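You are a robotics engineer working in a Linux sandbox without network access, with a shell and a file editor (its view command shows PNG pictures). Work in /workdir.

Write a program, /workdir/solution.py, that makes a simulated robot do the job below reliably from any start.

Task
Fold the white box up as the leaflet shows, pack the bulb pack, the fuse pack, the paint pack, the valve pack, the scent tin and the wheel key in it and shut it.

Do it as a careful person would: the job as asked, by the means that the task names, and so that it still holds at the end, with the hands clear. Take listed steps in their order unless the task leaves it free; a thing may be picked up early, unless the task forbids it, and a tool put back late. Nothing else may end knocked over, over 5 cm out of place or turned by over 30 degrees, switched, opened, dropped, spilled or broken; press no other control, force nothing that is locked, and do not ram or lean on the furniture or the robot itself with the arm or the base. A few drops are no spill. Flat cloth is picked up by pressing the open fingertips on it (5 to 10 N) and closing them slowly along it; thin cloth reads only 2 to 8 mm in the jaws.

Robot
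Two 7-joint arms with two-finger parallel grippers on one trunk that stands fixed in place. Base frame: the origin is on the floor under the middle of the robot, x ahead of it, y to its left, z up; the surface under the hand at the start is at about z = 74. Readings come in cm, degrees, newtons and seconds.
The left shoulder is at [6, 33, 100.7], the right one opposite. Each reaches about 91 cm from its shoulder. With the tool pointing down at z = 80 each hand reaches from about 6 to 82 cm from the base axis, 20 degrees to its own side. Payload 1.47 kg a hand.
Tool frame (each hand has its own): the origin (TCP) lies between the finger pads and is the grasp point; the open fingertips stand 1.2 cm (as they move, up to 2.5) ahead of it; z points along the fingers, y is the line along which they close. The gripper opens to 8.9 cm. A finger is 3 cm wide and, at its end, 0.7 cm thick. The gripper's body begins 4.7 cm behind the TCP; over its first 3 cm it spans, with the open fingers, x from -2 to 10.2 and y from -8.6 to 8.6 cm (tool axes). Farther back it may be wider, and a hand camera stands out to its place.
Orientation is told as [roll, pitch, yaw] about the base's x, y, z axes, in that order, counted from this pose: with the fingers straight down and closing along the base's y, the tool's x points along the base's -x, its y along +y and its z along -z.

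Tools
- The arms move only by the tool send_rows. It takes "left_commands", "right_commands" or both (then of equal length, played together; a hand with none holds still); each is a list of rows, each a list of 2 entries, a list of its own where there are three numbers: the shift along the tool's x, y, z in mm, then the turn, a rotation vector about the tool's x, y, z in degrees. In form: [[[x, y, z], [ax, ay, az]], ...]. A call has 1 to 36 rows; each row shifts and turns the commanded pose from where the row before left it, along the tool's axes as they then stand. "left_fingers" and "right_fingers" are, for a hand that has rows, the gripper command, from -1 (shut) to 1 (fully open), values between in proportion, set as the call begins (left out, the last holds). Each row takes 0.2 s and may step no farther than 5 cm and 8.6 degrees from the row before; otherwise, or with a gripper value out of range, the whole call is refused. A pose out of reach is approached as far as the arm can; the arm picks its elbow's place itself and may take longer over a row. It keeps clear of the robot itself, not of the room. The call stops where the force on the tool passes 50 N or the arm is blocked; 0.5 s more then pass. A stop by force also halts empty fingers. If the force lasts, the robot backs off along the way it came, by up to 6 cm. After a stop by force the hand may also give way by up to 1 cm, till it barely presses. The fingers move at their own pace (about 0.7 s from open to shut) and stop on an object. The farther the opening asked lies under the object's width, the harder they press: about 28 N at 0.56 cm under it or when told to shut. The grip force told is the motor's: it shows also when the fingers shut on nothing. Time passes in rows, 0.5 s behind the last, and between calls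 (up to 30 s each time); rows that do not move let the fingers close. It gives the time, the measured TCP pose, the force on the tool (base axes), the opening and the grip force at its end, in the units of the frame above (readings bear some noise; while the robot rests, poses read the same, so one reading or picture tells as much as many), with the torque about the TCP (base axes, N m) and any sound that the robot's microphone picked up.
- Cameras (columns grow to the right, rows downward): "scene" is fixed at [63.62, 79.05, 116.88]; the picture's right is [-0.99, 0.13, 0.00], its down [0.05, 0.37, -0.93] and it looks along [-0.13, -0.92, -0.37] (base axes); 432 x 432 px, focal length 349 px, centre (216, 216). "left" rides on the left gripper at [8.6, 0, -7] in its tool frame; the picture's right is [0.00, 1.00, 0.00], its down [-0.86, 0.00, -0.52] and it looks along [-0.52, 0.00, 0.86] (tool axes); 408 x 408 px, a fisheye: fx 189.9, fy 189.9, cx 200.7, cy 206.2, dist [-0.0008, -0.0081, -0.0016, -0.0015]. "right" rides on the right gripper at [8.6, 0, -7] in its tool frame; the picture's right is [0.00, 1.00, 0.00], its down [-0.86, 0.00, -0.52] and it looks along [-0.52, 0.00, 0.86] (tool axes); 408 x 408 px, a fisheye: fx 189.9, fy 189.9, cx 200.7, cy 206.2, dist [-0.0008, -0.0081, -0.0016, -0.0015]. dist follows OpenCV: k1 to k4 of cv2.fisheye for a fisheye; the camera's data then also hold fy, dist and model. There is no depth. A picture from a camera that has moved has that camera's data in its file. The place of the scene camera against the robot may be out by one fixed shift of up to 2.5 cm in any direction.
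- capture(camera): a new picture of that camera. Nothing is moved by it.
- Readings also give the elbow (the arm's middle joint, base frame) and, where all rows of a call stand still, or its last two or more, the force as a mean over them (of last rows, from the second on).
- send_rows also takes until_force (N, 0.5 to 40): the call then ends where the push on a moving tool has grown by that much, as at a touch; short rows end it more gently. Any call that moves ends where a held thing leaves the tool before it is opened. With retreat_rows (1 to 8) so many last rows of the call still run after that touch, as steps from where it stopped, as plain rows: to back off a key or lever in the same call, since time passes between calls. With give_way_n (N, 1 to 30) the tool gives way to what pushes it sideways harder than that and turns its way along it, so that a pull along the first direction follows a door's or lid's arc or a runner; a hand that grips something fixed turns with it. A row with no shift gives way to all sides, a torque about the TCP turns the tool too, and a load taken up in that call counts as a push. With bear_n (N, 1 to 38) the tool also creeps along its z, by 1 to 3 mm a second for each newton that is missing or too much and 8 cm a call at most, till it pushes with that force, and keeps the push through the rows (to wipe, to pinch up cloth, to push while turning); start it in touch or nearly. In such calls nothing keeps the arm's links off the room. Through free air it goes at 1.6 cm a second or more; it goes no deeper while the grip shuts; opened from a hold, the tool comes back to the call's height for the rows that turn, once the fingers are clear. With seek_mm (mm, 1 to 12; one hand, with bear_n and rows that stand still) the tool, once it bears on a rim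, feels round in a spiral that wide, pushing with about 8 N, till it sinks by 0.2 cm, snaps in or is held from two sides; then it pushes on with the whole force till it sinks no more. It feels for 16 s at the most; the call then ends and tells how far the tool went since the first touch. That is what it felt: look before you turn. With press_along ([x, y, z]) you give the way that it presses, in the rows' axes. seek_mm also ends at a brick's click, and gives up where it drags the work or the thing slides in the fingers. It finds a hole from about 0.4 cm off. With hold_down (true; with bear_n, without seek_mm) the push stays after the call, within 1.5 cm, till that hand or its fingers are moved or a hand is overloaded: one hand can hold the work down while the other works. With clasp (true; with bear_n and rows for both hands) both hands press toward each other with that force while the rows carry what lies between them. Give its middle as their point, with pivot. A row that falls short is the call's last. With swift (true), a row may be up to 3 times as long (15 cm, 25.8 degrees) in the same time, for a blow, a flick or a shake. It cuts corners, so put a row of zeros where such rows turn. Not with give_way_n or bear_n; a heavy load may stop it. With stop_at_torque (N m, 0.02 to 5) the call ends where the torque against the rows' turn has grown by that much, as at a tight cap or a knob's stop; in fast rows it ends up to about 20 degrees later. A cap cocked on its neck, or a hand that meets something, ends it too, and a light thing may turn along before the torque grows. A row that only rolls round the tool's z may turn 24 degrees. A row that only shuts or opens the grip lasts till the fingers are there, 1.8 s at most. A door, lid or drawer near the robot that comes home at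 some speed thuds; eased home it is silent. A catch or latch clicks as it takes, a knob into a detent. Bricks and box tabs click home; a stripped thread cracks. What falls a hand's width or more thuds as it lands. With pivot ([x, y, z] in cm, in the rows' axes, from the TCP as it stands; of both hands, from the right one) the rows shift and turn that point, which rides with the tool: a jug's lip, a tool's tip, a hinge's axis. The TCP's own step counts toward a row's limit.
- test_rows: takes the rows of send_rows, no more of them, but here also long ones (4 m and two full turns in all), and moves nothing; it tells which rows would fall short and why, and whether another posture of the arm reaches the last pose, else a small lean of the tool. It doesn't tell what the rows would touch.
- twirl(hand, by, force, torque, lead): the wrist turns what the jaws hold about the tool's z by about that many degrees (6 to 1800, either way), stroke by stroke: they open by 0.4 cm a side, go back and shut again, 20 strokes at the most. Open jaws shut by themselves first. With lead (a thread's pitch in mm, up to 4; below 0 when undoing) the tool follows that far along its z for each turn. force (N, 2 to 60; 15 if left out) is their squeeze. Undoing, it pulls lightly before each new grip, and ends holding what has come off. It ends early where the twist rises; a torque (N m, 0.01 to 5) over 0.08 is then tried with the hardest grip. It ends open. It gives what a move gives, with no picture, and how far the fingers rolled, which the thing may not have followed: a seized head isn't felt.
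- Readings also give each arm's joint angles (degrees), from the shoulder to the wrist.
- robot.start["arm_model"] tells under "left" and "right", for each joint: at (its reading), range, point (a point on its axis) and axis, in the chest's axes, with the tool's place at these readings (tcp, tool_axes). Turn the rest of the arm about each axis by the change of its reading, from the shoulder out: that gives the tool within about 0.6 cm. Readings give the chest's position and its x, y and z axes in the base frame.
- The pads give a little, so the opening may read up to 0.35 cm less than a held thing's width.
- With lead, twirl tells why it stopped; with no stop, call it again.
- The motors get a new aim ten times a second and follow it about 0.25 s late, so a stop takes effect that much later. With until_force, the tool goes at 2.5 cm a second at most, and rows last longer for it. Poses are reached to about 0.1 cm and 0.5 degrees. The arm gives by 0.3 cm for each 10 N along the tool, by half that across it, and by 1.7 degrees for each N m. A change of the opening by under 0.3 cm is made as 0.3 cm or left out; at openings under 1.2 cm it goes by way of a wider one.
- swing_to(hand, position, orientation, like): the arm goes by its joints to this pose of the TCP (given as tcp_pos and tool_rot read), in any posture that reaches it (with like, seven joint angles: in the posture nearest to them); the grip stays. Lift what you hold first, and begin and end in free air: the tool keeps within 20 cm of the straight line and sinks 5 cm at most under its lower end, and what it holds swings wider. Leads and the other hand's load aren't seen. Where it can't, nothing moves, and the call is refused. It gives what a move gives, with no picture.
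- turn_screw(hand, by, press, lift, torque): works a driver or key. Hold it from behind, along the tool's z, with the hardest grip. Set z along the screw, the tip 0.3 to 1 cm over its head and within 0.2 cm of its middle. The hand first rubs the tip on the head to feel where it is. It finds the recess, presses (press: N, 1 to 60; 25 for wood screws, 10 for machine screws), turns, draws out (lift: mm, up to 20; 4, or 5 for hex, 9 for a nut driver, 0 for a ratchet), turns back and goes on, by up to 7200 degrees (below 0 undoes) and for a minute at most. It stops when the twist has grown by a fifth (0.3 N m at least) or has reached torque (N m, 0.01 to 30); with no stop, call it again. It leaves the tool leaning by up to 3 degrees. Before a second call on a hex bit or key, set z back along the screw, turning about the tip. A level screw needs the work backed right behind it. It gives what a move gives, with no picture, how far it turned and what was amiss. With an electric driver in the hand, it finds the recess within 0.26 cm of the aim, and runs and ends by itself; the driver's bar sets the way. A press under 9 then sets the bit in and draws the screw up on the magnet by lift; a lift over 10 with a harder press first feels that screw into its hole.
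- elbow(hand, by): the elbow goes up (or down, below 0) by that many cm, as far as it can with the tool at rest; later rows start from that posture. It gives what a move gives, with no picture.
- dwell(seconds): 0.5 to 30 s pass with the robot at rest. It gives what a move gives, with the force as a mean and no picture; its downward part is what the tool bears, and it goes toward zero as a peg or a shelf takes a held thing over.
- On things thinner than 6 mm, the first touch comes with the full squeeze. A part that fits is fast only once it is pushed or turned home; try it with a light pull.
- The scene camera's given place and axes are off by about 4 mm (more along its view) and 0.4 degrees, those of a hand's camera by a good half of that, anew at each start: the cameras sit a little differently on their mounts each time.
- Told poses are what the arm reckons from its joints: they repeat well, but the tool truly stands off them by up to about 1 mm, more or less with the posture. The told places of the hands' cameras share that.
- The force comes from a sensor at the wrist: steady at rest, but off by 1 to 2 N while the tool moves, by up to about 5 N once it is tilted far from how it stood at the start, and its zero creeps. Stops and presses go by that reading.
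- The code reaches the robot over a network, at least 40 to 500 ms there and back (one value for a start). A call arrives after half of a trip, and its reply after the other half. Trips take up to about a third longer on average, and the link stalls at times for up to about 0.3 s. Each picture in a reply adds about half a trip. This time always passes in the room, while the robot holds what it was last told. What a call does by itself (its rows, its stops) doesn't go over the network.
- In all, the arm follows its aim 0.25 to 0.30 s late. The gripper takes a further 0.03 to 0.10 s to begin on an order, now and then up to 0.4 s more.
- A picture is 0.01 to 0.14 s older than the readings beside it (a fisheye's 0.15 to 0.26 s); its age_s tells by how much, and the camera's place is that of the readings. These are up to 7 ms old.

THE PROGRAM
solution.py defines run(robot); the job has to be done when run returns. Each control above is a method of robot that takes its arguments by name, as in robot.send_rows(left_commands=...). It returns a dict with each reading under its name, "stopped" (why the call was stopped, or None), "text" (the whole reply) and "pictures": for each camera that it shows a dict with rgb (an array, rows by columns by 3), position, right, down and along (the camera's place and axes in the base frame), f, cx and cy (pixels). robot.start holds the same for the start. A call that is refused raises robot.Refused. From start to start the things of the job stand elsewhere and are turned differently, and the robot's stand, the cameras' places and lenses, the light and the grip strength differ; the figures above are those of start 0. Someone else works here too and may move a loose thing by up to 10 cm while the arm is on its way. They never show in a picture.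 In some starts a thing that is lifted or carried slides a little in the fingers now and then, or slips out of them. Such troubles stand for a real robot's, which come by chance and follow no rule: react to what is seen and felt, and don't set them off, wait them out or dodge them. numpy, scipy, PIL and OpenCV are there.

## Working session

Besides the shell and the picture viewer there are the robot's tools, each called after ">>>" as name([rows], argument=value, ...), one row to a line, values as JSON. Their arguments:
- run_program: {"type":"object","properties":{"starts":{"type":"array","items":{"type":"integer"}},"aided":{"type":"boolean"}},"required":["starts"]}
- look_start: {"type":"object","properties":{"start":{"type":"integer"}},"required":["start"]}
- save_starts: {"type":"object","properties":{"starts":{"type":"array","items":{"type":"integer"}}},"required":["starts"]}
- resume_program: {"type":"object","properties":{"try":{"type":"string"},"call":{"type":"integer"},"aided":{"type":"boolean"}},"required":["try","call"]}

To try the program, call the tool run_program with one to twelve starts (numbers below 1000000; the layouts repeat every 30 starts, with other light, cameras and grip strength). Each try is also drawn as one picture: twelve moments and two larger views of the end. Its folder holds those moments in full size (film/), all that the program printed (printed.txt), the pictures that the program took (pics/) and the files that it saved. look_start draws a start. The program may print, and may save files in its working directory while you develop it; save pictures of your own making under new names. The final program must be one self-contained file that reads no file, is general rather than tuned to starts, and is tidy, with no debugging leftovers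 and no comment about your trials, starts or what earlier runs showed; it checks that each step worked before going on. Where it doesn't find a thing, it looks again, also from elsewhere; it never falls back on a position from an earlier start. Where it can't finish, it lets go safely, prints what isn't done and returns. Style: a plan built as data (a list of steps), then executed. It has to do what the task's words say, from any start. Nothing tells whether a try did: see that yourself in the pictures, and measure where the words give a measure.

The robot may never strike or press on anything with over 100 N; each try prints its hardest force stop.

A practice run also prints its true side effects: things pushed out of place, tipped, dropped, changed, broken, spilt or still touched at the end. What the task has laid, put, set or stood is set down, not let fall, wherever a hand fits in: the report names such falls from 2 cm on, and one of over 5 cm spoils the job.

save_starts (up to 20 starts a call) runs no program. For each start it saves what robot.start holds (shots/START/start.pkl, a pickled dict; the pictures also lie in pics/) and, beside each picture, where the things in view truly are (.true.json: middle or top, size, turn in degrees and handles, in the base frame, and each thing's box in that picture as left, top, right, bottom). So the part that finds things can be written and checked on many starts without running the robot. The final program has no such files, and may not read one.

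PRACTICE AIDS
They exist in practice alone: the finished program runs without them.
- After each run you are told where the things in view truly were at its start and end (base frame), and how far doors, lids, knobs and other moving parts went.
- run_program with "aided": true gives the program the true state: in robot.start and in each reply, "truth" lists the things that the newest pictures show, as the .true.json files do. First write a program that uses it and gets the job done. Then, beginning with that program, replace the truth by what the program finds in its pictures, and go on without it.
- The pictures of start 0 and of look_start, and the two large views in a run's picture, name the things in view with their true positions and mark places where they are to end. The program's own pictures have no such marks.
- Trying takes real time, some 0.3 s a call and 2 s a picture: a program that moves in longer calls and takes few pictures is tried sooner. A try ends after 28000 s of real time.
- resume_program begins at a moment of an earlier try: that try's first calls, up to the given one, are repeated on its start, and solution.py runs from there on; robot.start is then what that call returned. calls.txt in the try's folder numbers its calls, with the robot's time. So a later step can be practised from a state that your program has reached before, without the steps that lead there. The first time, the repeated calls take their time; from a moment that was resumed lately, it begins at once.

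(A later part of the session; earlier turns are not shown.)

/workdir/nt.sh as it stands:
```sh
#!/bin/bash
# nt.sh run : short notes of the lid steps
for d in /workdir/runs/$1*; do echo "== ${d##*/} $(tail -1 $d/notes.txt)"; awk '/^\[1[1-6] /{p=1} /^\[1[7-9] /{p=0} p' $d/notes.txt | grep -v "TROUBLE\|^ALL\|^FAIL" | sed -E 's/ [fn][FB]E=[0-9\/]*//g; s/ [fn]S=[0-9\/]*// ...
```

```bash
cd /workdir && cat src/g_fold.py
```

```text
# ---------------------------------------------------------------- folding
# Points and tool orientations are in box axes. "Near" panels hang over the table's edge.

SLIP, FLEX = 0.13, 0.55                        # what the fingertips lose of a slide: a share, and a length
INWARD = 5.5                                   # from the work place to where the box stands wholly on the table


def work_place(job):
    """Where the blank is folded: one side over the table's edge, with room for a finger before the robot's stand."""
    box = job.box
    return Box(max(job.edge + 6, 37.4), -9 * box.side, 90 * box.side, box.folds)


def approach(job, hand, pose, *onward, **options):
    job.rig.go(hand, *job.rig.over(hand, pose, job.clear_height()), *onward, **options)


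def stand_aside(job, hand):
    approach(job, hand, (vec(42, 42 * SIGN[hand], TABLE + 27), tool()))


def hold(job, hand, a, v, rot, newtons, z=CARD, touch=4):
    """Pin the card down with the shut fingertips. A raised lid is led down first, which rocks the box onto it."""
    rig, box, spot = job.rig, job.box, lowest_spot(rot)
    rise, way = box.folds['back wall'] - box.folds['base'], [(a, v, max(6.5, z + 2))]
    if v > BACK and rise > 12:
        way = [swing((a, BACK), Y, v - BACK, angle, 0, 0) for angle in np.linspace(rise + 14, 12, 20)]
    approach(job, hand, *(box.at(point, rot, spot) for point in way), gap=0, still=1)
    job.box = box.rocked(True) if v > BACK else box
    zero = rig.force(hand)
    rig.go(hand, box.at((a, v, z - 0.7), rot, spot), step=0.28, touch=touch)
    if not -0.6 < box.spot_of(rig.pose(hand), spot)[2] - z < 1.2:
        raise Trouble('the fingers did not land on the card')
    rig.bear(hand, newtons, zero)
    confirm(job, hand)


def drag(job, attempt, inward=0):
    """Take the box by its front wall, stand it on its base and slide it to the work place or farther in."""
    rig, box, hand = job.rig, job.box, job.box.fore
    tilt, goal = box.folds['base'], work_place(job).moved(dx=inward, folds={'base': 0})

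    def astride(place, z, angle):
        rock = spin(-X * angle)
        return place.at(Y * BACK + rock @ vec(0, -EAR - BACK, z), rock @ tool(), TIP)

    if tilt:
        stand_aside(job, box.rear)
    approach(job, hand, astride(box, 9, tilt), gap=3)
    if not rig.go(hand, astride(box, 3, tilt), touch=5):
        raise Trouble('the fingers did not pass the front wall')
    rig.go(hand, gap=0.5, still=5)
    job.box = goal
    rig.go(hand, *(astride(box, 3, t) for t in np.arange(tilt, 2, -3)), astride(goal, 3, tilt / 18), step=1, angle=3)
    rig.go(hand, gap=3, still=3)
    rig.lift_off(hand)


def align(job, attempt):
    """Slide the blank under two fingertips till one side hangs over the table's edge."""
    if 'locked' in job.marks:
        return drag(job, attempt)
    rig, box, goal = job.rig, job.box, work_place(job)
    spots = {box.fore: (0, -3.5, 0), box.rear: (0, 25, 0)}
    travel = {hand: norm(goal.world(spot) - box.world(spot)) + 0.3 for hand, spot in spots.items()}
    for hand, spot in spots.items():           # the finger that the blank turns about presses less
        hold(job, hand, *spot[:2], tool(), 5 + 11 * travel[hand] / max(travel.values()))
    shift, swivel = goal.centre - box.centre, wrap(goal.lid - box.lid)
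    shares = np.linspace(0, 1 + SLIP, 3 + int(norm(shift) + abs(swivel) / 2.5))[1:]
    ways = {hand: [] for hand in spots}
    for hand, share in product(spots, shares):
        (point, rot), turned = rig.aim[hand], spin(Z * swivel * share)
        slide = box.centre + shift * share + turned @ (point - box.centre) - point
        ways[hand].append((point + slide * (1 + FLEX / (norm(slide) + 0.15)), turned @ rot))
    job.box = box.moved(*shift[:2], swivel)
    rig.move(ways, still=2)
    rig.lift_off(*spots)


def aligned(job, attempt):
    off = job.box.world([(0, -15, 0), (0, 0, 0), (0, 31, 0)]) - work_place(job).centre
    return np.abs(off[:, 0]).max() < 0.65 + 0.1 * min(attempt, 4) and abs(off[1, 1]) < 2


def start_far_panel(job, attempt, name, clamp, lifter, v, width, reach, top):
    """Clamp a far panel and tip the rest of the blank up from its near edge, which opens the crease."""
    rig, box = job.rig, job.box
    clamp, lifter = getattr(box, clamp), getattr(box, lifter)
    rot, hinge = tool(0, 180, 30), PANELS[name].hinge[0]

    def at(a, z):
        return box.at((a, v[1], z), rot, CAMERA_EDGE)

    def carrying(angle):
        return at(hinge - (hinge + reach) * cos(angle) + 1.25, HALF + (hinge + reach) * sin(angle) - 2.17)

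    approach(job, lifter, box.at((-reach - 3, v[1], 14), tool(), TIP), gap=0)
    hold(job, clamp, hinge + width - 1.7, v[0], tool(), 18)
    way_in = [at(-reach - 3, 10), at(-reach - 2.6, 3), at(-reach + 0.6, -2.6)]
    rig.go(lifter, *way_in, carrying(-1), step=2)
    rig.go(lifter, *map(carrying, np.linspace(2, top, 12)), step=2, still=20)
    rig.go(lifter, *map(carrying, np.linspace(top - 4, -1, 11)), *way_in[::-1], step=3)
    rig.go(clamp, raised(rig.pose(clamp), 0.1), raised(rig.pose(clamp), 1.6), step=0.3)
    job.box = job.box.moved(folds={name: 0.4 * top})
    job.marks.add(name + ' started')


def swing(hinge, out, width, angle, inset, slope):
    """Where the fingertip is when a finger of this slope carries a panel's edge an inset from its tip."""
    def way(t):
        return out * cos(t) + Z * sin(t)

    return vec(*hinge, HALF) + width * way(angle) + HALF * way(angle - 90) - inset * way(max(angle, slope))


def overfold(job, hand, rot, spot, path, start, top, limit, seconds):
    """Carry a panel along a path of angles far past square, hold it there and let it spring back."""
    rig, box = job.rig, job.box
    zero, angle = rig.force(hand), 125
    rig.go(hand, *(box.at(path(t), rot, spot) for t in np.linspace(start, angle, 21)))
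    while angle < top + 15 and norm(rig.force(hand) - zero) < limit:
        tip = box.spot_of(rig.pose(hand), spot)
        reached = min(range(90, 180), key=lambda t: norm(path(t) - tip))
        if reached >= top - 2:
            break
        angle += min(8, top - reached + 1)
        rig.go(hand, box.at(path(angle), rot, spot))
    rig.wait(seconds)
    rig.go(hand, *(box.at(path(t), rot, spot) for t in np.linspace(angle - 10, 55, 8)),
           box.at(path(35) + Z * 9, rot, spot))


def fold_far_panel(job, attempt, name, holder, pin, v, width, top, limit, seconds):
    """Push a started far panel up by its edge and over."""
    rig, box = job.rig, job.box
    holder, hand = (box.rear, box.fore) if holder == 'rear' else (box.fore, box.rear)
    hinge, rot = PANELS[name].hinge[0], tool(0, -90 if hand == box.fore else 90, 10)

    def path(angle):
        return swing((hinge, v), X, width, angle, 1.25, 90) - X * 0.45 * np.clip((70 - angle) / 40, 0, 1)

    approach(job, hand, box.at((hinge + width + 1.2, v, 12), rot, BACK_EDGE), gap=0)
    hold(job, holder, *pin)
    job.marks.discard(name + ' started')
    rig.go(hand, *(box.at((hinge + width + a, v, 0.4), rot, BACK_EDGE) for a in (1.2, -0.55)))
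    overfold(job, hand, rot, BACK_EDGE, path, 20, top + 4 * attempt, limit, min(30, seconds + 8 * attempt))
    rig.lift_off(holder)


def fold_near_panel(job, attempt, name, pin, v, width, top, limit, seconds):
    """Lift an overhanging panel from below and push it over."""
    rig, box = job.rig, job.box
    hinge, rot = PANELS[name].hinge[0], tool(0, 180, 30)

    def path(angle):
        return swing((hinge, v), -X, width, angle, np.interp(angle, (20, 50), (1.9, 1.25)), 60)

    approach(job, box.rear, box.at((hinge - width - 2.2, v, 10), rot, CAMERA_EDGE), gap=0)
    hold(job, box.fore, *pin)
    rig.go(box.rear, *(box.at((hinge - width - a, v, z), rot, CAMERA_EDGE) for a, z in ((2.2, 3), (0, -2))))
    overfold(job, box.rear, rot, CAMERA_EDGE, path, -5, top + 4 * attempt, limit, min(30, seconds + 8 * attempt))
    rig.lift_off(box.fore)


def fold_ears(job, attempt, which, least, top, seconds):
    """Sweep the ears at the front or the back into the box."""
    rig, box = job.rig, job.box
    way = 1 if which == 'back' else -1
    hand, holder = (box.rear, box.fore)[::way]
    rot = tool(0, 90 * way, 12)
    hold(job, holder, 0, -2 * way, tool(0, -90 * way, 20), 25)
    for end, sign in ENDS.items():
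        if box.folds[f'{end} {which} ear'] >= least:
            continue

        def behind(angle, rise=0):
            along, back = vec(-sign * sin(angle), way * cos(angle), 0), vec(sign * cos(angle), way * sin(angle), 0)
            point = vec(sign * 10.45, way * EAR, 2 + rise) + 3.6 * along + back * (np.abs(back) @ (1.48, 0.7, 0) + HALF)
            return box.at(point - X * sign * np.interp(angle, (0, 40, 90, 130), (0, 0.6, 0.6, 0)), rot, TIP)

        approach(job, hand, behind(-40, 7), gap=0)
        rig.go(hand, behind(-40), *map(behind, np.linspace(-30, top, 18)))
        rig.wait(seconds * 3 ** min(attempt, 1))
        rig.go(hand, *map(behind, np.linspace(top - 15, 0.4 * top, 6)), behind(0.4 * top, 8))
    rig.lift_off(holder)


def lift_by_corner(job, pin, rot, spot, hinge, width, inset, top, middle, seconds):
    """Lift a front panel by its overhanging corner, slide along it toward the middle and push it over."""
    rig, box, hand = job.rig, job.box, job.box.fore
    slope = np.degrees(np.arcsin(-rot[2, 2]))

    def carrying(angle, a):
        point = swing((a, hinge), -Y, width, angle, np.interp(angle, (20, 55), (inset + 0.4, inset)), slope)
        return box.at(point, rot, spot)

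    approach(job, hand, box.at((-9.4, -22, 12), rot, TIP), gap=0)
    hold(job, box.rear, *pin)
    rig.go(hand, box.at((-9.4, -21.2, 8), rot, spot), box.at((-9.4, -19.8, -1.8), rot, spot))
    rig.go(hand, *(carrying(t, np.interp(t, (42, 77), (-9.4, middle))) for t in np.linspace(-6, top, 24)), step=1.5)
    rig.wait(seconds)
    rig.go(hand, *(carrying(t, middle) for t in np.linspace(top - 10, 45, 6)),
           box.at((middle, hinge - width - 3, 8), rot, spot))
    rig.lift_off(box.rear)


def crease_wall_top(job, attempt):
    lift_by_corner(job, (1, -10.8, tool(0, 90, 45), 30), tool(0, -90, 35), REAR_FACE,
                   hinge=-13.1, width=5.05, inset=1.2, top=112 + 10 * attempt, middle=-6, seconds=8)


def raise_front_wall(job, attempt):
    """The finger's edge does this, since the raised inner wall would catch on the links behind its face."""
    lift_by_corner(job, (-1, 2, tool(-20, 90, 35), 30), tool(90, -90, 40), CAMERA_EDGE,
                   hinge=FRONT, width=4.95, inset=1.4, top=88, middle=-1, seconds=5 + 8 * attempt)


# The open jaws roll the front wall over: the inner fingertip's v and z, and the outer one's z.
ROLL = ((-4.9, 7.4, 3.8), (-4.35, 6.15, 3.7), (-4.3, 5.1, 3.5), (-4.4, 4.15, 3.2), (-4.7, 3.35, 3.0),
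        (-5.05, 2.5, 2.5), (-5.3, 1.55, 1.55), (-5.8, 1.1, 1.1))


def roll_front_wall(job, attempt):
    """Roll the inner wall down over the ears between the jaws."""
    rig, box, hand = job.rig, job.box, job.box.fore

    def jaws(inner, outer):
        span = vec(*inner) - vec(*outer)
        gap = norm(span)
        return box.at((3, *outer), tool(0, -90, bearing(span)), (0, gap / 2, tip_ahead(gap))), gap

    pose, gap = jaws((-12.6, 7.4), (-16, 3.8))
    approach(job, hand, pose, gap=gap)
    hold(job, box.rear, -1, 2, tool(-20, 90, 35), 30)
    zero = rig.force(hand)
    for v, z, outer in ROLL:
        pose, gap = jaws((v, z), (-8.45, outer))
        if not rig.go(hand, pose, gap=gap, step=1, angle=4, still=1):
            rig.go(hand, pose, step=1, angle=4, still=1)
        if (rig.force(hand) - zero)[2] > 22:
            raise Trouble('the front wall jams')
    rig.lift_off(box.rear, by=3)
    pinch_front_wall(job)


def pinch_front_wall(job):
    """Shut the jaws on the double wall, rocking it outward so that its tabs don't stick on the base."""
    rig, box, hand = job.rig, job.box, job.box.fore
    rig.go(hand, raised(rig.pose(hand), 0.1), gap=0, still=8)
    upright = rig.aim[hand]
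    for lean in (6, 9, 12, 12, 15, 15, 18, 18):
        if rig.gap(hand) < 0.97:
            break
        spot = (0, rig.gap(hand) / 2, REACH)
        rig.go(hand, box.at(box.spot_of(upright, spot), tool(0, -90, lean), spot), angle=3, still=3)
        rig.go(hand, upright, angle=3, still=2)
    rig.go(hand, gap=5, still=4)
    rig.lift_off(hand, box.rear, by=7)
    job.marks.add('pinched')


def lock_front_wall(job, attempt):
    """Press the double wall down. It is locked when both its tabs are heard to click into the base."""
    rig, box, hand = job.rig, job.box, job.box.fore

    def on_top(z):
        return box.at((1, -7.9 + 0.15 * (5.3 - z), z), tool(), TIP)

    approach(job, hand, on_top(6.5), gap=0, still=2)
    zero = rig.force(hand)
    for z in np.arange(5.3, 2.8, -0.3):
        rig.go(hand, on_top(z), step=0.3, still=1)
        if (rig.force(hand) - zero)[2] > 30:
            break
    rig.lift_off(hand)
    job.marks.discard('pinched')
    if rig.clicks >= 2:
        job.marks.add('locked')


def start_back_wall(job, attempt):
    """Lift the lid by its overhanging wing, so that a finger can get under it afterwards."""
    rig, box, hand, rot = job.rig, job.box, job.box.rear, tool(0, 180, 38)
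    top, radius, rim = 62 + 5 * attempt, 12.0, -WING - TUCK

    def at(a, v, z):
        return box.at((a, v, z), rot, CAMERA_EDGE)

    def carrying(angle):
        edge = swing((rim + 0.4, BACK), Y, radius, angle, 0, 0)
        return at(*(edge + Y * 0.6 * sin(angle) + 2.2 * rot[:, 2]))

    approach(job, hand, at(rim - 3, BACK + radius, 12), gap=0)
    hold(job, box.fore, -1, 3, tool(0, -90, 25), 28)
    rig.go(hand, at(rim - 2.6, BACK + radius, 3), at(rim, BACK + radius, -2.6), carrying(-3))
    rig.go(hand, *map(carrying, np.linspace(0, top, 18)), step=1)
    rig.wait(5)
    rig.go(hand, *map(carrying, np.linspace(top - 8, 10, 6)), at(rim - 3, BACK + radius, 1), at(rim - 4, 20, 18))
    rig.lift_off(box.fore)


def under_lid(box, angle, rot, spot, inset):
    """The pose in which a finger carries the flat back wall and lid at this angle."""
    width = FLAP - BACK + (TUCK if box.folds['flap'] < 20 else 0)
    return box.at(swing((0, BACK), Y, width, angle, inset, np.degrees(np.arcsin(-rot[2, 2]))), rot, spot)


def raise_back_wall(job, attempt):
    rig, box, hand, rot = job.rig, job.box, job.box.rear, tool(0, 90, 58)
    start = np.clip(box.folds['back wall'] - 8, 10, 30)
    under_finger = KINDS['fuse pack'].size[2] if 'fuse pack' in job.packed else 0

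    def carrying(angle):
        return under_lid(box, angle, rot, FORE_FACE, 2.5)

    approach(job, hand, box.at((0, 35, 7), rot, FORE_FACE), gap=0)
    hold(job, box.fore, -1, 3.5, tool(0, -90, 25), 28, z=CARD + under_finger)
    rig.go(hand, carrying(start))
    rig.go(hand, *map(carrying, np.linspace(start, 96, 24)), step=1.5)
    rig.wait(10)
    rig.go(hand, *map(carrying, np.linspace(88, 32, 7)), box.at((0, 33, 14), rot, FORE_FACE))
    rig.lift_off(box.fore)


def fold_flap(job, attempt):
    """Lay the flap on a waiting finger and crease it only part way: its spring is what keeps the lid shut."""
    rig, box, hand, rot = job.rig, job.box, job.box.rear, tool(0, 90, 35)
    top = 108 + 12 * attempt

    def carrying(angle):
        return box.at(swing((0.5, FLAP), Y, TUCK, angle, np.interp(angle, (20, 55), (1.6, 1.1)), 55), rot, FORE_FACE)

    aside = box.at((0.5, FLAP + 6, 8), rot, FORE_FACE)
    approach(job, hand, aside, carrying(32), gap=0)
    job.box = box.moved(folds={'flap': max(25, box.folds['flap'])})
    hold(job, box.fore, 0.5, 21, tool(0, -80, 25), 28, touch=15)
    rig.go(hand, *map(carrying, np.linspace(36, top, 18)), step=1.5)
    rig.wait(2)
    rig.go(hand, *map(carrying, np.linspace(top - 12, 45, 6)), aside)
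    rig.lift_off(box.fore)


def upright(job, attempt=0):
    return not job.box.folds['base']


def on_the_table(job, attempt):
    goal = work_place(job).moved(dx=INWARD)
    return upright(job) and norm(job.box.centre - goal.centre) < 1.5 and abs(wrap(job.box.lid - goal.lid)) < 5


def on_lid(rise, distance, above=HALF):
    """A point on the lid's outer face while the back wall stands and the lid is open by this angle."""
    return vec(0, BACK - distance * cos(rise) + above * sin(rise), 4.96 + distance * sin(rise) + above * cos(rise))


def shut_lid(job, attempt):
    """One finger brings the lid down while the other backs the back wall; the other hand tucks the flap in."""
    rig, box = job.rig, job.box
    rear, fore, gap = box.rear, box.fore, 6.8
    inner, outer = (0, gap / 2, tip_ahead(gap)), (0, gap / 2 + 0.52, tip_ahead(gap))

    def raising(angle):
        return under_lid(box, angle, tool(0, 90, 50), outer, np.interp(angle, (60, 90), (2.5, 5)))

    def tipping(rise):
        distance, lean = (np.interp(rise, (45, 90), span) for span in ((7.5, 10.3), (40, 50)))
        return box.at(on_lid(rise, distance), tool(0, 90, lean), outer if rise > lean else inner)

    def closing(rise, back=8.36):
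        point = on_lid(rise, 6)
        return box.at(point, tool(0, 90, np.degrees(np.arccos(min(1, (back - point[1]) / gap)))), inner)

    def tucking(angle):
        point = on_lid(20, FLAP - LID, 0) + vec(0, -TUCK * cos(angle - 20) - HALF, -TUCK * sin(angle - 20) - 1)
        return box.at(point, tool(-90), BACK_EDGE)

    start, flap = box.folds['back wall'] - 9, min(box.folds['flap'], 60)
    approach(job, rear, box.at((0, 32, 16), tool(0, 90, 50), outer), gap=gap)
    rig.go(rear, raising(start))
    hold(job, fore, 0, -7.85, tool(0, -90, 48), 15, z=5.1)
    rig.go(rear, *map(raising, np.linspace(start + 6, 90, 10)), step=2)
    rig.go(rear, *map(tipping, np.linspace(85, 40, 12)), step=1.2)
    rig.go(rear, *map(closing, np.linspace(35, 20, 5)), step=1, angle=4, still=2)
    point, rot = rig.pose(fore)
    out = -box.axes[:, 1]
    rig.go(fore, (point + Z * 0.1, rot), (point + Z * 0.5, rot), step=0.2)
    rig.go(fore, (point + Z * 0.8 + out * 3, rot), (point + Z * 3 + out * 8, rot),
           box.at((0, -14, 9), tool(-90), BACK_EDGE), tucking(flap - 12))
    rig.go(fore, *map(tucking, np.linspace(flap, 102, 6)), step=0.4, still=2)
    rig.go(rear, *map(closing, (17, 14, 12, 9)), step=0.3, angle=2, still=2)
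    for rise in (7, 5, 3):                     # till the flap's tip is well down behind the front wall
        if box.spot_of(rig.pose(rear), inner)[2] > on_lid(10, 6)[2]:
            rig.go(rear, closing(rise), step=0.3, angle=2, still=2)
    point, rot = rig.pose(fore)
    rig.go(fore, (point + out * 4, rot), (point + Z * 6 + out * 8, rot))
    zero = rig.force(rear)
    for rise in (3, 0, -3, -5, -7):
        rig.go(rear, closing(rise, 8.5), step=0.4, angle=2, still=1)
        if (rig.force(rear) - zero)[2] > 12:
            break
    rig.wait(5)
    rig.lift_off(rear)
```

```bash
cd /workdir && cat src/a_geometry.py src/b_box.py src/f_look.py
```

```text
"""Fold the white mailer box, pack the six things in it and shut it.

The flat blank is laid along the table's edge so that a finger gets under its panels. One hand holds
it down while the other folds each panel past square, because the creases spring back. The hand
cameras measure the box and its folds after every step. Lengths are in cm, angles in degrees.
"""
from collections import namedtuple
from contextlib import suppress
from functools import partial
from itertools import product

import cv2
import numpy as np
from scipy.ndimage import map_coordinates
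from scipy.optimize import least_squares, minimize
from scipy.spatial.transform import Rotation

X, Y, Z = np.eye(3)
TABLE = 74.0
SIGN = {'left': 1, 'right': -1}
TRIES = 4


class Trouble(Exception):
    """A step went wrong; it may be tried again after a new look."""


# ---------------------------------------------------------------- geometry

def vec(*values):
    return np.array(values, float)


def norm(v):
    return float(np.linalg.norm(v))


def unit(v):
    return v / (np.linalg.norm(v, axis=-1, keepdims=True) + 1e-12)


def cos(angle):
    return np.cos(np.radians(angle))


def sin(angle):
    return np.sin(np.radians(angle))


def wrap(angle, period=360):
    return (angle + period / 2) % period - period / 2


def heading(angle):
    return vec(cos(angle), sin(angle), 0)


def bearing(v):
    return float(np.degrees(np.arctan2(v[1], v[0])))


def spin(rotvec):
    return Rotation.from_rotvec(np.radians(rotvec)).as_matrix()


def turn(a, b):
    """Rotation vector from orientation a to orientation b, in the axes of a."""
    return np.degrees(Rotation.from_matrix(a.T @ b).as_rotvec())


def tool(camera=0, toward=0, lean=0):
    """Fingers down with the camera on the given bearing, the wrist then leant toward another bearing."""
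    x = heading(camera)
    return spin(heading(toward + 90) * lean) @ np.c_[x, np.cross(-Z, x), -Z]


# ---------------------------------------------------------------- the box
# Box axes: origin on the table under the middle of the base, a away from the robot, v toward the lid.

CARD, HALF = 0.3, 0.15                         # the card's thickness, and half of it
SIDE, FRONT, BACK = 10.16, -8.16, 8.16         # where the creases lie on the flat blank
TOP, INNER, LID, WING, FLAP, EAR = -12.97, -13.62, 12.97, 9.7, 28.27, 7.83
WALL, TUCK = 4.8, 3.9                          # width of a wall, and of a wing or the flap
Panel = namedtuple('Panel', 'parent hinge out outline')
ENDS = {'far': 1, 'near': -1}


def blank_panels():
    def across(parent, v, out, half):
        return Panel(parent, vec(0, v, HALF), out, half + [(-a, w) for a, w in half[::-1]])

    panels = {
        'base': across(None, BACK, -Y, [(SIDE, FRONT), (SIDE, BACK)]),
        'front wall': across('base', FRONT, -Y, [(SIDE, TOP), (SIDE, FRONT)]),
        'wall top': across('front wall', TOP, -Y, [(9.95, INNER), (9.95, TOP)]),
        'inner wall': across('wall top', INNER, -Y, [(3.7, -18.2), (4.0, -18.5), (7.2, -18.5), (7.5, -18.2),
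                                                     (9.55, -18.2), (9.85, INNER)]),
        'back wall': across('base', BACK, Y, [(10.0, BACK), (10.0, LID)]),
        'lid': across('back wall', LID, Y, [(WING, LID), (WING, FLAP)]),
        'flap': across('lid', FLAP, Y, [(9.1, FLAP), (8.0, 32.2)]),
    }
    for end, s in ENDS.items():
        for name, parent, hinge, out, outline in (
            ('side', 'base', (SIDE, 0), X, [(SIDE, -EAR), (14.95, -EAR), (14.95, EAR), (SIDE, EAR)]),
            ('front ear', end + ' side', (0, -EAR), -Y,
             [(10.45, -13.7), (13.85, -13.7), (14.8, -11.8), (14.8, -EAR), (10.45, -EAR)]),
            ('back ear', end + ' side', (0, EAR), Y,
             [(10.45, EAR), (14.8, EAR), (14.8, 11.3), (13.8, 13.25), (10.45, 13.25)]),
            ('wing', 'lid', (WING, 0), X,
             [(WING, 13.5), (11.1, 14.2), (12.1, 15.2), (13.6, 18), (13.6, 26), (WING, 27.5)]),
        ):
            flip = vec(s, 1, 1)
            panels[f'{end} {name}'] = Panel(parent, vec(*hinge, HALF) * flip, out * flip,
                                            [(s * a, v) for a, v in outline[::s]])
    return panels


PANELS = blank_panels()
NAMES = list(PANELS)
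STEEPEST = 100                                 # no crease stays folded farther
SPRUNG = 35                                    # the back crease keeps no more once the box's weight has hung on it


def outline_points():
    """Rows of: panel, crease that the point lies on (or -1), point, way along the edge, way out."""
    rows = []
    for i, name in enumerate(NAMES):
        corners = np.array([(a, v, HALF) for a, v in PANELS[name].outline])
        for p, q in zip(corners, np.roll(corners, -1, 0)):
            along, n = unit(q - p), int(norm(q - p) / 0.6)
            for point in (p + (q - p) * (k + 0.5) / n for k in range(n)):
                crease = -1
                for j, (other, panel) in enumerate(PANELS.items()):
                    joined = other == name or panel.parent == name
                    inside = cv2.pointPolygonTest(np.float32(panel.outline), tuple(point[:2]), True) > -0.02
                    if j and joined and inside and abs((point - panel.hinge) @ panel.out) < 0.02:
                        crease = j
                rows.append([i, crease, *point, *along, *np.cross(along, Z)])
    table = np.array(rows)
    return table[:, 0].astype(int), table[:, 1].astype(int), table[:, 2:5], table[:, 5:8], table[:, 8:]


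OWNER, CREASE, POINT, ALONG, OUTWARD = outline_points()


class Box:
    """Where the box lies, which way its lid points and how far each panel is folded."""

    def __init__(self, x, y, lid, folds=None):
        self.centre, self.lid = vec(x, y, TABLE), lid
        self.folds = dict(folds or dict.fromkeys(NAMES, 0.0))
        self.side = 1 if sin(lid) > 0 else -1
        self.axes = np.c_[self.side * heading(lid - 90), heading(lid), Z]
        self.rear, self.fore = ('left', 'right')[::self.side]      # the hands on the lid's and the front's side

    def moved(self, dx=0.0, dy=0.0, dturn=0.0, folds=None):
        return Box(self.centre[0] + dx, self.centre[1] + dy, self.lid + dturn, {**self.folds, **(folds or {})})

    def rocked(self, onto_lid):
        """With its back wall creased, the box can stand on its lid as well as on its base."""
        crease = min(self.folds['back wall'], SPRUNG)
        return self.moved(folds={'base': crease if onto_lid else 0, 'back wall': crease})

    def folded(self, folds, slack=0):
        return all(self.folds[name] >= least - slack for name, least in folds.items())

    def world(self, point):
        return self.centre + np.asarray(point, float) @ self.axes.T

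    def local(self, point):
        return (point - self.centre) @ self.axes

    def encloses(self, points, margin=0.0):
        """Whether points lie over the base."""
        return np.all(np.abs(self.local(points)[..., :2]) < vec(SIDE, BACK) + margin, -1)

    def at(self, point, rot, spot):
        """The hand's pose that puts a spot of the tool on a point; point and rot are in box axes."""
        return self.world(vec(*point) - rot @ vec(*spot)), self.axes @ rot @ np.diag([1.0, self.side, 1.0])

    def spot_of(self, pose, spot):
        return self.local(pose[0] + pose[1] @ (vec(*spot) * vec(1, self.side, 1)))

    def frames(self):
        """For each panel, the rotation and the shift that take the flat blank's points to the base frame."""
        bends = spin([np.cross(p.out, Z) * self.folds[name] for name, p in PANELS.items()])
        placed = {None: (self.axes, self.centre)}
        for (name, panel), bend in zip(PANELS.items(), bends):
            rot, shift = placed[panel.parent]
            placed[name] = rot @ bend, shift + rot @ (panel.hinge - bend @ panel.hinge)
        return np.array([placed[n][0] for n in NAMES]), np.array([placed[n][1] for n in NAMES])

    def rim(self):
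        """The outline's points in the base frame."""
        rots, shifts = self.frames()
        return np.einsum('nij,nj->ni', rots[OWNER], POINT) + shifts[OWNER]

    def top(self):
        """The height of the highest panel above the table."""
        return self.rim()[:, 2].max() - TABLE

    def corners(self):
        return [np.array([(a, v, HALF) for a, v in p.outline]) @ rot.T + shift
                for p, rot, shift in zip(PANELS.values(), *self.frames())]



# ---------------------------------------------------------------- looking

CAMERA = (8.6, 0, -7)
ROLLED = dict.fromkeys(('front wall', 'wall top', 'inner wall', 'far side', 'near side', 'far front ear',
                        'near front ear'), 90.0)
READ_TOGETHER = {'front wall': ('front wall', 'wall top'), 'wall top': ('front wall', 'wall top'),
                 'lid': ('back wall', 'lid')}
VIEWS = ((48, 33, 10), (66, 33, 25), (48, 18, 10), (52, 50, 15), (66, 18, 25))     # camera x, |y|, lean


class Job:
    """What is known of the scene so far."""

    def __init__(self, robot):
        self.rig = Rig(robot)
        self.edge = self.box = None
        self.bare = np.zeros(MAP.shape[:2], bool)              # where the table has been seen bare
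        self.things = {}                                       # those that lie loose
        self.packed = set()                                    # those that lie in their places in the box
        self.marks = set()                                     # what was felt or heard to be done
        self.held = None                                       # the hand that carries a thing
        self.missed = []                                       # grips that failed on things in the box
        self.doubts = []                                       # where a hand stood when the box seemed moved

    def clear_height(self):
        """A height of the TCP at which the fingers pass over everything."""
        return max(self.box.top() if self.box else 0, 8) + 6

    def boxed(self, point, margin=0.0):
        return 'locked' in self.marks and self.box.encloses(point, margin)

    def on_table(self, point):
        outline = cv2.convexHull(np.int32(np.argwhere(self.bare)[:, ::-1]))
        return (point[0] > self.edge and not self.boxed(point)
                and cv2.pointPolygonTest(outline, tuple(cells(point)), False) >= 0)

    def note_bare(self, shots):
        for shot in shots:
            bare = np.uint8(shot.from_above()[0] & (MAP[..., 0] > self.edge))
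            _, labels = cv2.connectedComponents(cv2.morphologyEx(bare, cv2.MORPH_OPEN, np.ones((3, 3), np.uint8)))
            self.bare |= (labels > 0) & (np.bincount(labels.ravel())[labels] > 1500)

    def find_boxed(self, shots, name):
        return find_thing([shot for shot in shots if self.boxed(shot.eye, -1.5)], name, self.boxed, self.edge, self.box)

    def note_things(self, shots, names):
        """Look for these things on the table and in the box; the key last, since dark faces of others resemble it."""
        found = {}
        for name in names:
            known = {**self.things, **{other: in_place(self.box, other) for other in self.packed}, **found}
            others = [solid(thing) for other, thing in known.items() if other != name and name == 'wheel key']

            def loose(point):
                return self.on_table(point) and all(distance_to(other, point) > 1.1 for other in others)

            thing = find_thing(shots, name, loose, self.edge) or self.find_boxed(shots, name)
            if thing:
                found[name] = thing
        self.things.update(found)
        return found


def camera_pose(point, rot):
    return vec(*point) - rot @ vec(*CAMERA), rot


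def locate_box(job, shots, turns):
    """Search the whole table for the box as it is folded now."""
    prior = job.box or Box(0, 0, 90)
    fits = [fit_box(shots, search_box(shot, prior, turns, job.edge), reaches=(8, 4, 2)) for shot in shots]
    return max(fits, key=partial(agreement, shots))


def survey(job, attempt=0):
    """Look the table over from more and more places till the box and the loose things are found."""
    rig, shots = job.rig, box_views(job, 15 * attempt) if 'locked' in job.marks else []
    wanted = [name for name in KINDS if name not in job.packed]
    job.things = {}
    rig.untwist(*SIGN)
    for number, (x, y, lean) in enumerate(VIEWS):
        rot = tool(0, 180, lean)
        poses = {hand: camera_pose((x, sign * (y + 4 * attempt), TABLE + 38), rot) for hand, sign in SIGN.items()}
        rig.move({hand: rig.over(hand, pose, job.clear_height()) for hand, pose in poses.items()}, gap=0, still=2)
        new = [rig.shot(hand) for hand in SIGN]
        shots += new
        job.edge = job.edge or table_edge(new)
        if job.edge is None:
            continue
        job.note_bare(new)
        if job.box is None:
            box = locate_box(job, new, np.arange(0, 360, 5))
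            job.box = box if agreement(new, box) > 0.55 else None
        if number and len(job.note_things(shots, wanted)) == len(wanted) and job.box:
            return


def surveyed(job, attempt=0):
    return job.box is not None and len(job.things) + len(job.packed) == len(KINDS)


def box_views(job, camera=0, spread=0, close=None):
    """Pictures from over the front and over the lid, or from close on both sides of a line across the box."""
    rig, box = job.rig, job.box
    front = (3, -2 - spread, 24) if 'locked' in job.marks and not box.folds['base'] else (4, -13 - spread, 33)
    eyes = (front, (4, 27 + spread, 33)) if close is None else ((3, close - 11, 25), (3, close + 14, 25))
    poses = {box.fore: box.at(eyes[0], tool(camera), CAMERA), box.rear: box.at(eyes[1], tool(-camera), CAMERA)}
    rig.move({hand: rig.over(hand, pose, job.clear_height()) for hand, pose in poses.items()}, gap=0, still=2)
    shots = [rig.shot(hand) for hand in poses]
    rig.untwist(*SIGN)
    return shots


def measure_box(shots, box, names):
    box = fit_box(shots, box, reaches=(10, 5, 3))
    for name in names:
        box = read_folds(shots, box, READ_TOGETHER.get(name, (name,)))
    bent = [name for name in NAMES if box.folds[name] > 8 and not (name in ROLLED and box.folds['inner wall'])]
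    return fit_box(shots, box, bent, reaches=(4, 2, 2))


def look(job, folds=(), close=None):
    """Measure where the box is and read the named folds; from more places, if one seems short of its angle."""
    folds, shots = dict(folds), []
    for view in ((0, 0, close), (25, 4), (-25, 0)):
        new = box_views(job, *view)
        box = measure_box(new, job.box, folds)
        if job.box.folds['back wall'] > 25 and not job.packed:
            other = measure_box(new, job.box.rocked(not job.box.folds['base']), folds)
            box = max(box, other, key=partial(agreement, new))
        if agreement(new, box) < 0.55:
            other = measure_box(new, locate_box(job, new, np.arange(-48, 49, 4)), folds)
            box = max(box, other, key=partial(agreement, new))
        if job.box.folds['inner wall']:        # the edges of the double wall are easily taken for each other
            starts = (Box(*box.world((0, v, 0))[:2], box.lid, job.box.folds) for v in (-0.8, 0.8))
            box = max(box, *(measure_box(new, start, folds) for start in starts), key=partial(agreement, new))
        if agreement(new, box) > 0.4:
            shots = [shot for shot in shots if agreement([shot], box) > 0.4] + new
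            moved = norm(box.centre - job.box.centre)
            job.box = measure_box(shots, box, folds) if len(shots) > 2 else box
            if moved < 5 and job.box.folded(folds):
                break
    if not shots:
        raise Trouble('the box is not to be made out')
    return shots


def confirm(job, hand):
    """Make sure, with the hands where they are, that nobody has moved the box since it was measured."""
    here = job.rig.pose(hand)[0]
    if any(norm(here - place) < 0.6 for place in job.doubts):              # a full look has cleared that doubt
        return
    shots = [job.rig.shot(camera) for camera in SIGN]
    box = fit_box(shots, job.box, reaches=(8, 4, 2))
    if agreement(shots, box) < 0.35 or norm(box.centre - job.box.centre) > 1.3 or abs(box.lid - job.box.lid) > 2.5:
        job.doubts.append(here)
        raise Trouble('the box seems to have been moved')


def calibrate(job, attempt):
    """Find how the cameras sit on their mounts, from views of the flat blank with the wrists turned."""
    shots = box_views(job, 110, 8) + box_views(job)
    job.box = fit_box(shots, job.box, mounts=job.rig.mounts, reaches=(6, 3, 2, 2))
    if agreement(shots, job.box) > 0.6:
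        job.marks.add('calibrated')
        edge = table_edge(shots[2:])
        job.edge = edge if edge and abs(edge - job.edge) < 1 else job.edge
    else:
        job.rig.mounts = {hand: np.zeros(6) for hand in SIGN}
```

```bash
cd /workdir && ./nt.sh 087_start126 | head -60; cat runs/087_start126/notes.txt | cut -c1-220 | sed -n 1,60p; ls runs/087_start126; ls start0/pics; ls tmp | head -100
```

```text
== 087_start126 FAILED at 11 raise the back wall
[11 c307] start the back wall ag0.59 (6.4 -8.0 450.2) BW=28
   confirm c314 ag0.50 d[-0.    0.16] -1.4  [-0.06 19.35  5.1 ]
[11 c330] raise the back wall ag0.56 (6.4 -8.1 450.3) BW=29/5 LID=0/33
   confirm c337 ag0.36 d[0.04 0.15] -1.0  [-0.01 18.98  5.2 ]
[11 c351] raise the back wall ag0.56 (6.4 -8.1 450.2) 
   confirm c358 ag0.35 d[0.03 0.19] -0.8  [ 0.04 18.88  5.3 ]
[11 c374] raise the back wall ag0.54 (6.4 -8.1 450.1) 
   confirm c381 ag0.34 d[0.04 0.12] -0.6  [ 0.07 18.92  5.3 ]
[11 c394] raise the back wall ag0.56 (6.3 -8.1 450.1) 
  TROUBLE at 381: the box seems to have been moved
[0 c10 t16] find the box and the (20.0 2.8 426.7) 
[1 c64 t111] make room for the fo (20.0 2.8 426.7) 
[2 c83 t146] lay the blank along  ag0.91 (6.1 -8.9 448.1) 
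[2 c99 t171] lay the blank along  ag0.95 (6.0 -9.0 450.2) 
[2 c107 t184] true up the cameras (6.1 -8.8 450.2) 
[3 c121 t219] start the far side ag0.93 (6.2 -8.9 450.1) fS=17
[3 c140 t272] fold the far side up ag0.83 (6.1 -8.7 450.1) fS=84
[4 c158 t322] fold the near side u ag0.77 (6.0 -8.8 449.9) nS=82/82
[5 c178 t373] turn the back ears i ag0.78 (6.0 -8.9 449.8) fS=80 fBE=80/81 nS=79/78 nBE=81/81
[6 c196 t415] turn the front ears  ag0.83 (5.9 -8.9 449.6) fFE=79 nFE=78/78 nBE=77/81
[7 c211 t453] crease the top of th ag0.82 (6.1 -8.7 448.6) WT=56/56 fFE=75/77
[8 c228 t482] lay the blank along  ag0.84 (6.0 -9.1 450.0) 
[8 c243 t520] raise the front wall ag0.86 (6.0 -9.0 450.1) FW=48/47 WT=52/52
[9 c277 t576] roll the front wall  ag0.73 (6.1 -8.2 450.3) FW=90/90 WT=90/78 IW=90/101 fS=90/89 fFE=90/90 nS=90/89 nFE=90/90 nBE=80
  !! 281 heard: click, click
[10 c290 t597] lock the front wall ag0.66 (6.4 -8.0 450.4) WT=90/90 IW=90/89
[11 c307 t633] start the back wall ag0.59 (6.4 -8.0 450.2) BW=28 nBE=77/81
   confirm c314 ag0.50 d[-0.    0.16] -1.4 tilt 0 lid at [-0.06 19.35  5.1 ] yaw -0.2 BW 9.9 LID 22.7
[11 c330 t691] raise the back wall ag0.56 (6.4 -8.1 450.3) BW=29/5 LID=0/33
   confirm c337 ag0.36 d[0.04 0.15] -1.0 tilt 0 lid at [-0.01 18.98  5.2 ] yaw -0.3 BW 4.9 LID 32.7
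[11 c351 t752] raise the back wall ag0.56 (6.4 -8.1 450.2) 
   confirm c358 ag0.35 d[0.03 0.19] -0.8 tilt 0 lid at [ 0.04 18.88  5.3 ] yaw -0.2 BW 4.4 LID 34.1
[11 c374 t816] raise the back wall ag0.54 (6.4 -8.1 450.1) 
   confirm c381 ag0.34 d[0.04 0.12] -0.6 tilt 0 lid at [ 0.07 18.92  5.3 ] yaw -0.1 BW 4.1 LID 34.4
  TROUBLE at 381: the box seems to have been moved
[11 c394 t860] raise the back wall ag0.56 (6.3 -8.1 450.1) 
FAILED at 11 raise the back wall
calls.txt
dev.pkl
film
film.png
log.txt
notes.txt
pics
printed.txt
solution.py
000_left.json
000_left.png
000_right.json
000_right.png
000_scene.json
000_scene.png
a.png
all.txt
avg.py
b.png
b014.png
b016.png
b018.png
cap.py
d_old.py
e40.py
e41.py
e42.py
e43.py
e44.py
e63.py
e63b.py
e63c.py
e64.py
e65.py
e66.py
e69.py
e80.py
ed.py
f53.py
final_078.py
final_081.py
fr.py
inb.pkl
inb.py
leaf.png
lock.py
m.png
m0.png
m1.png
ms.py
ms2.py
ms3.py
nw.py
packed.py
pinch.py
reg.py
s0_left.png
s0_right.png
s0_scene.png
sh.py
src_081
src_bak1
src_bak2
src_bak3
src_bak4
src_bak5
src_bak6
src_bak7
t1.py
t10.py
t11.py
t12.py
t13.py
t14.py
t15.py
t16.py
t17.py
t18.py
t19.py
t2.py
t20.py
t21.py
t22.py
t23.py
t24.py
t3.py
t30.pkl
t30.py
t31.py
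t32.py
t33.py
t34.py
t4.py
t5.py
t6.py
t7.py
t8.py
t9.py
tin.py
tr.py
x1.py
x2.py
x3.py
x_body.py
x_drop.py
```

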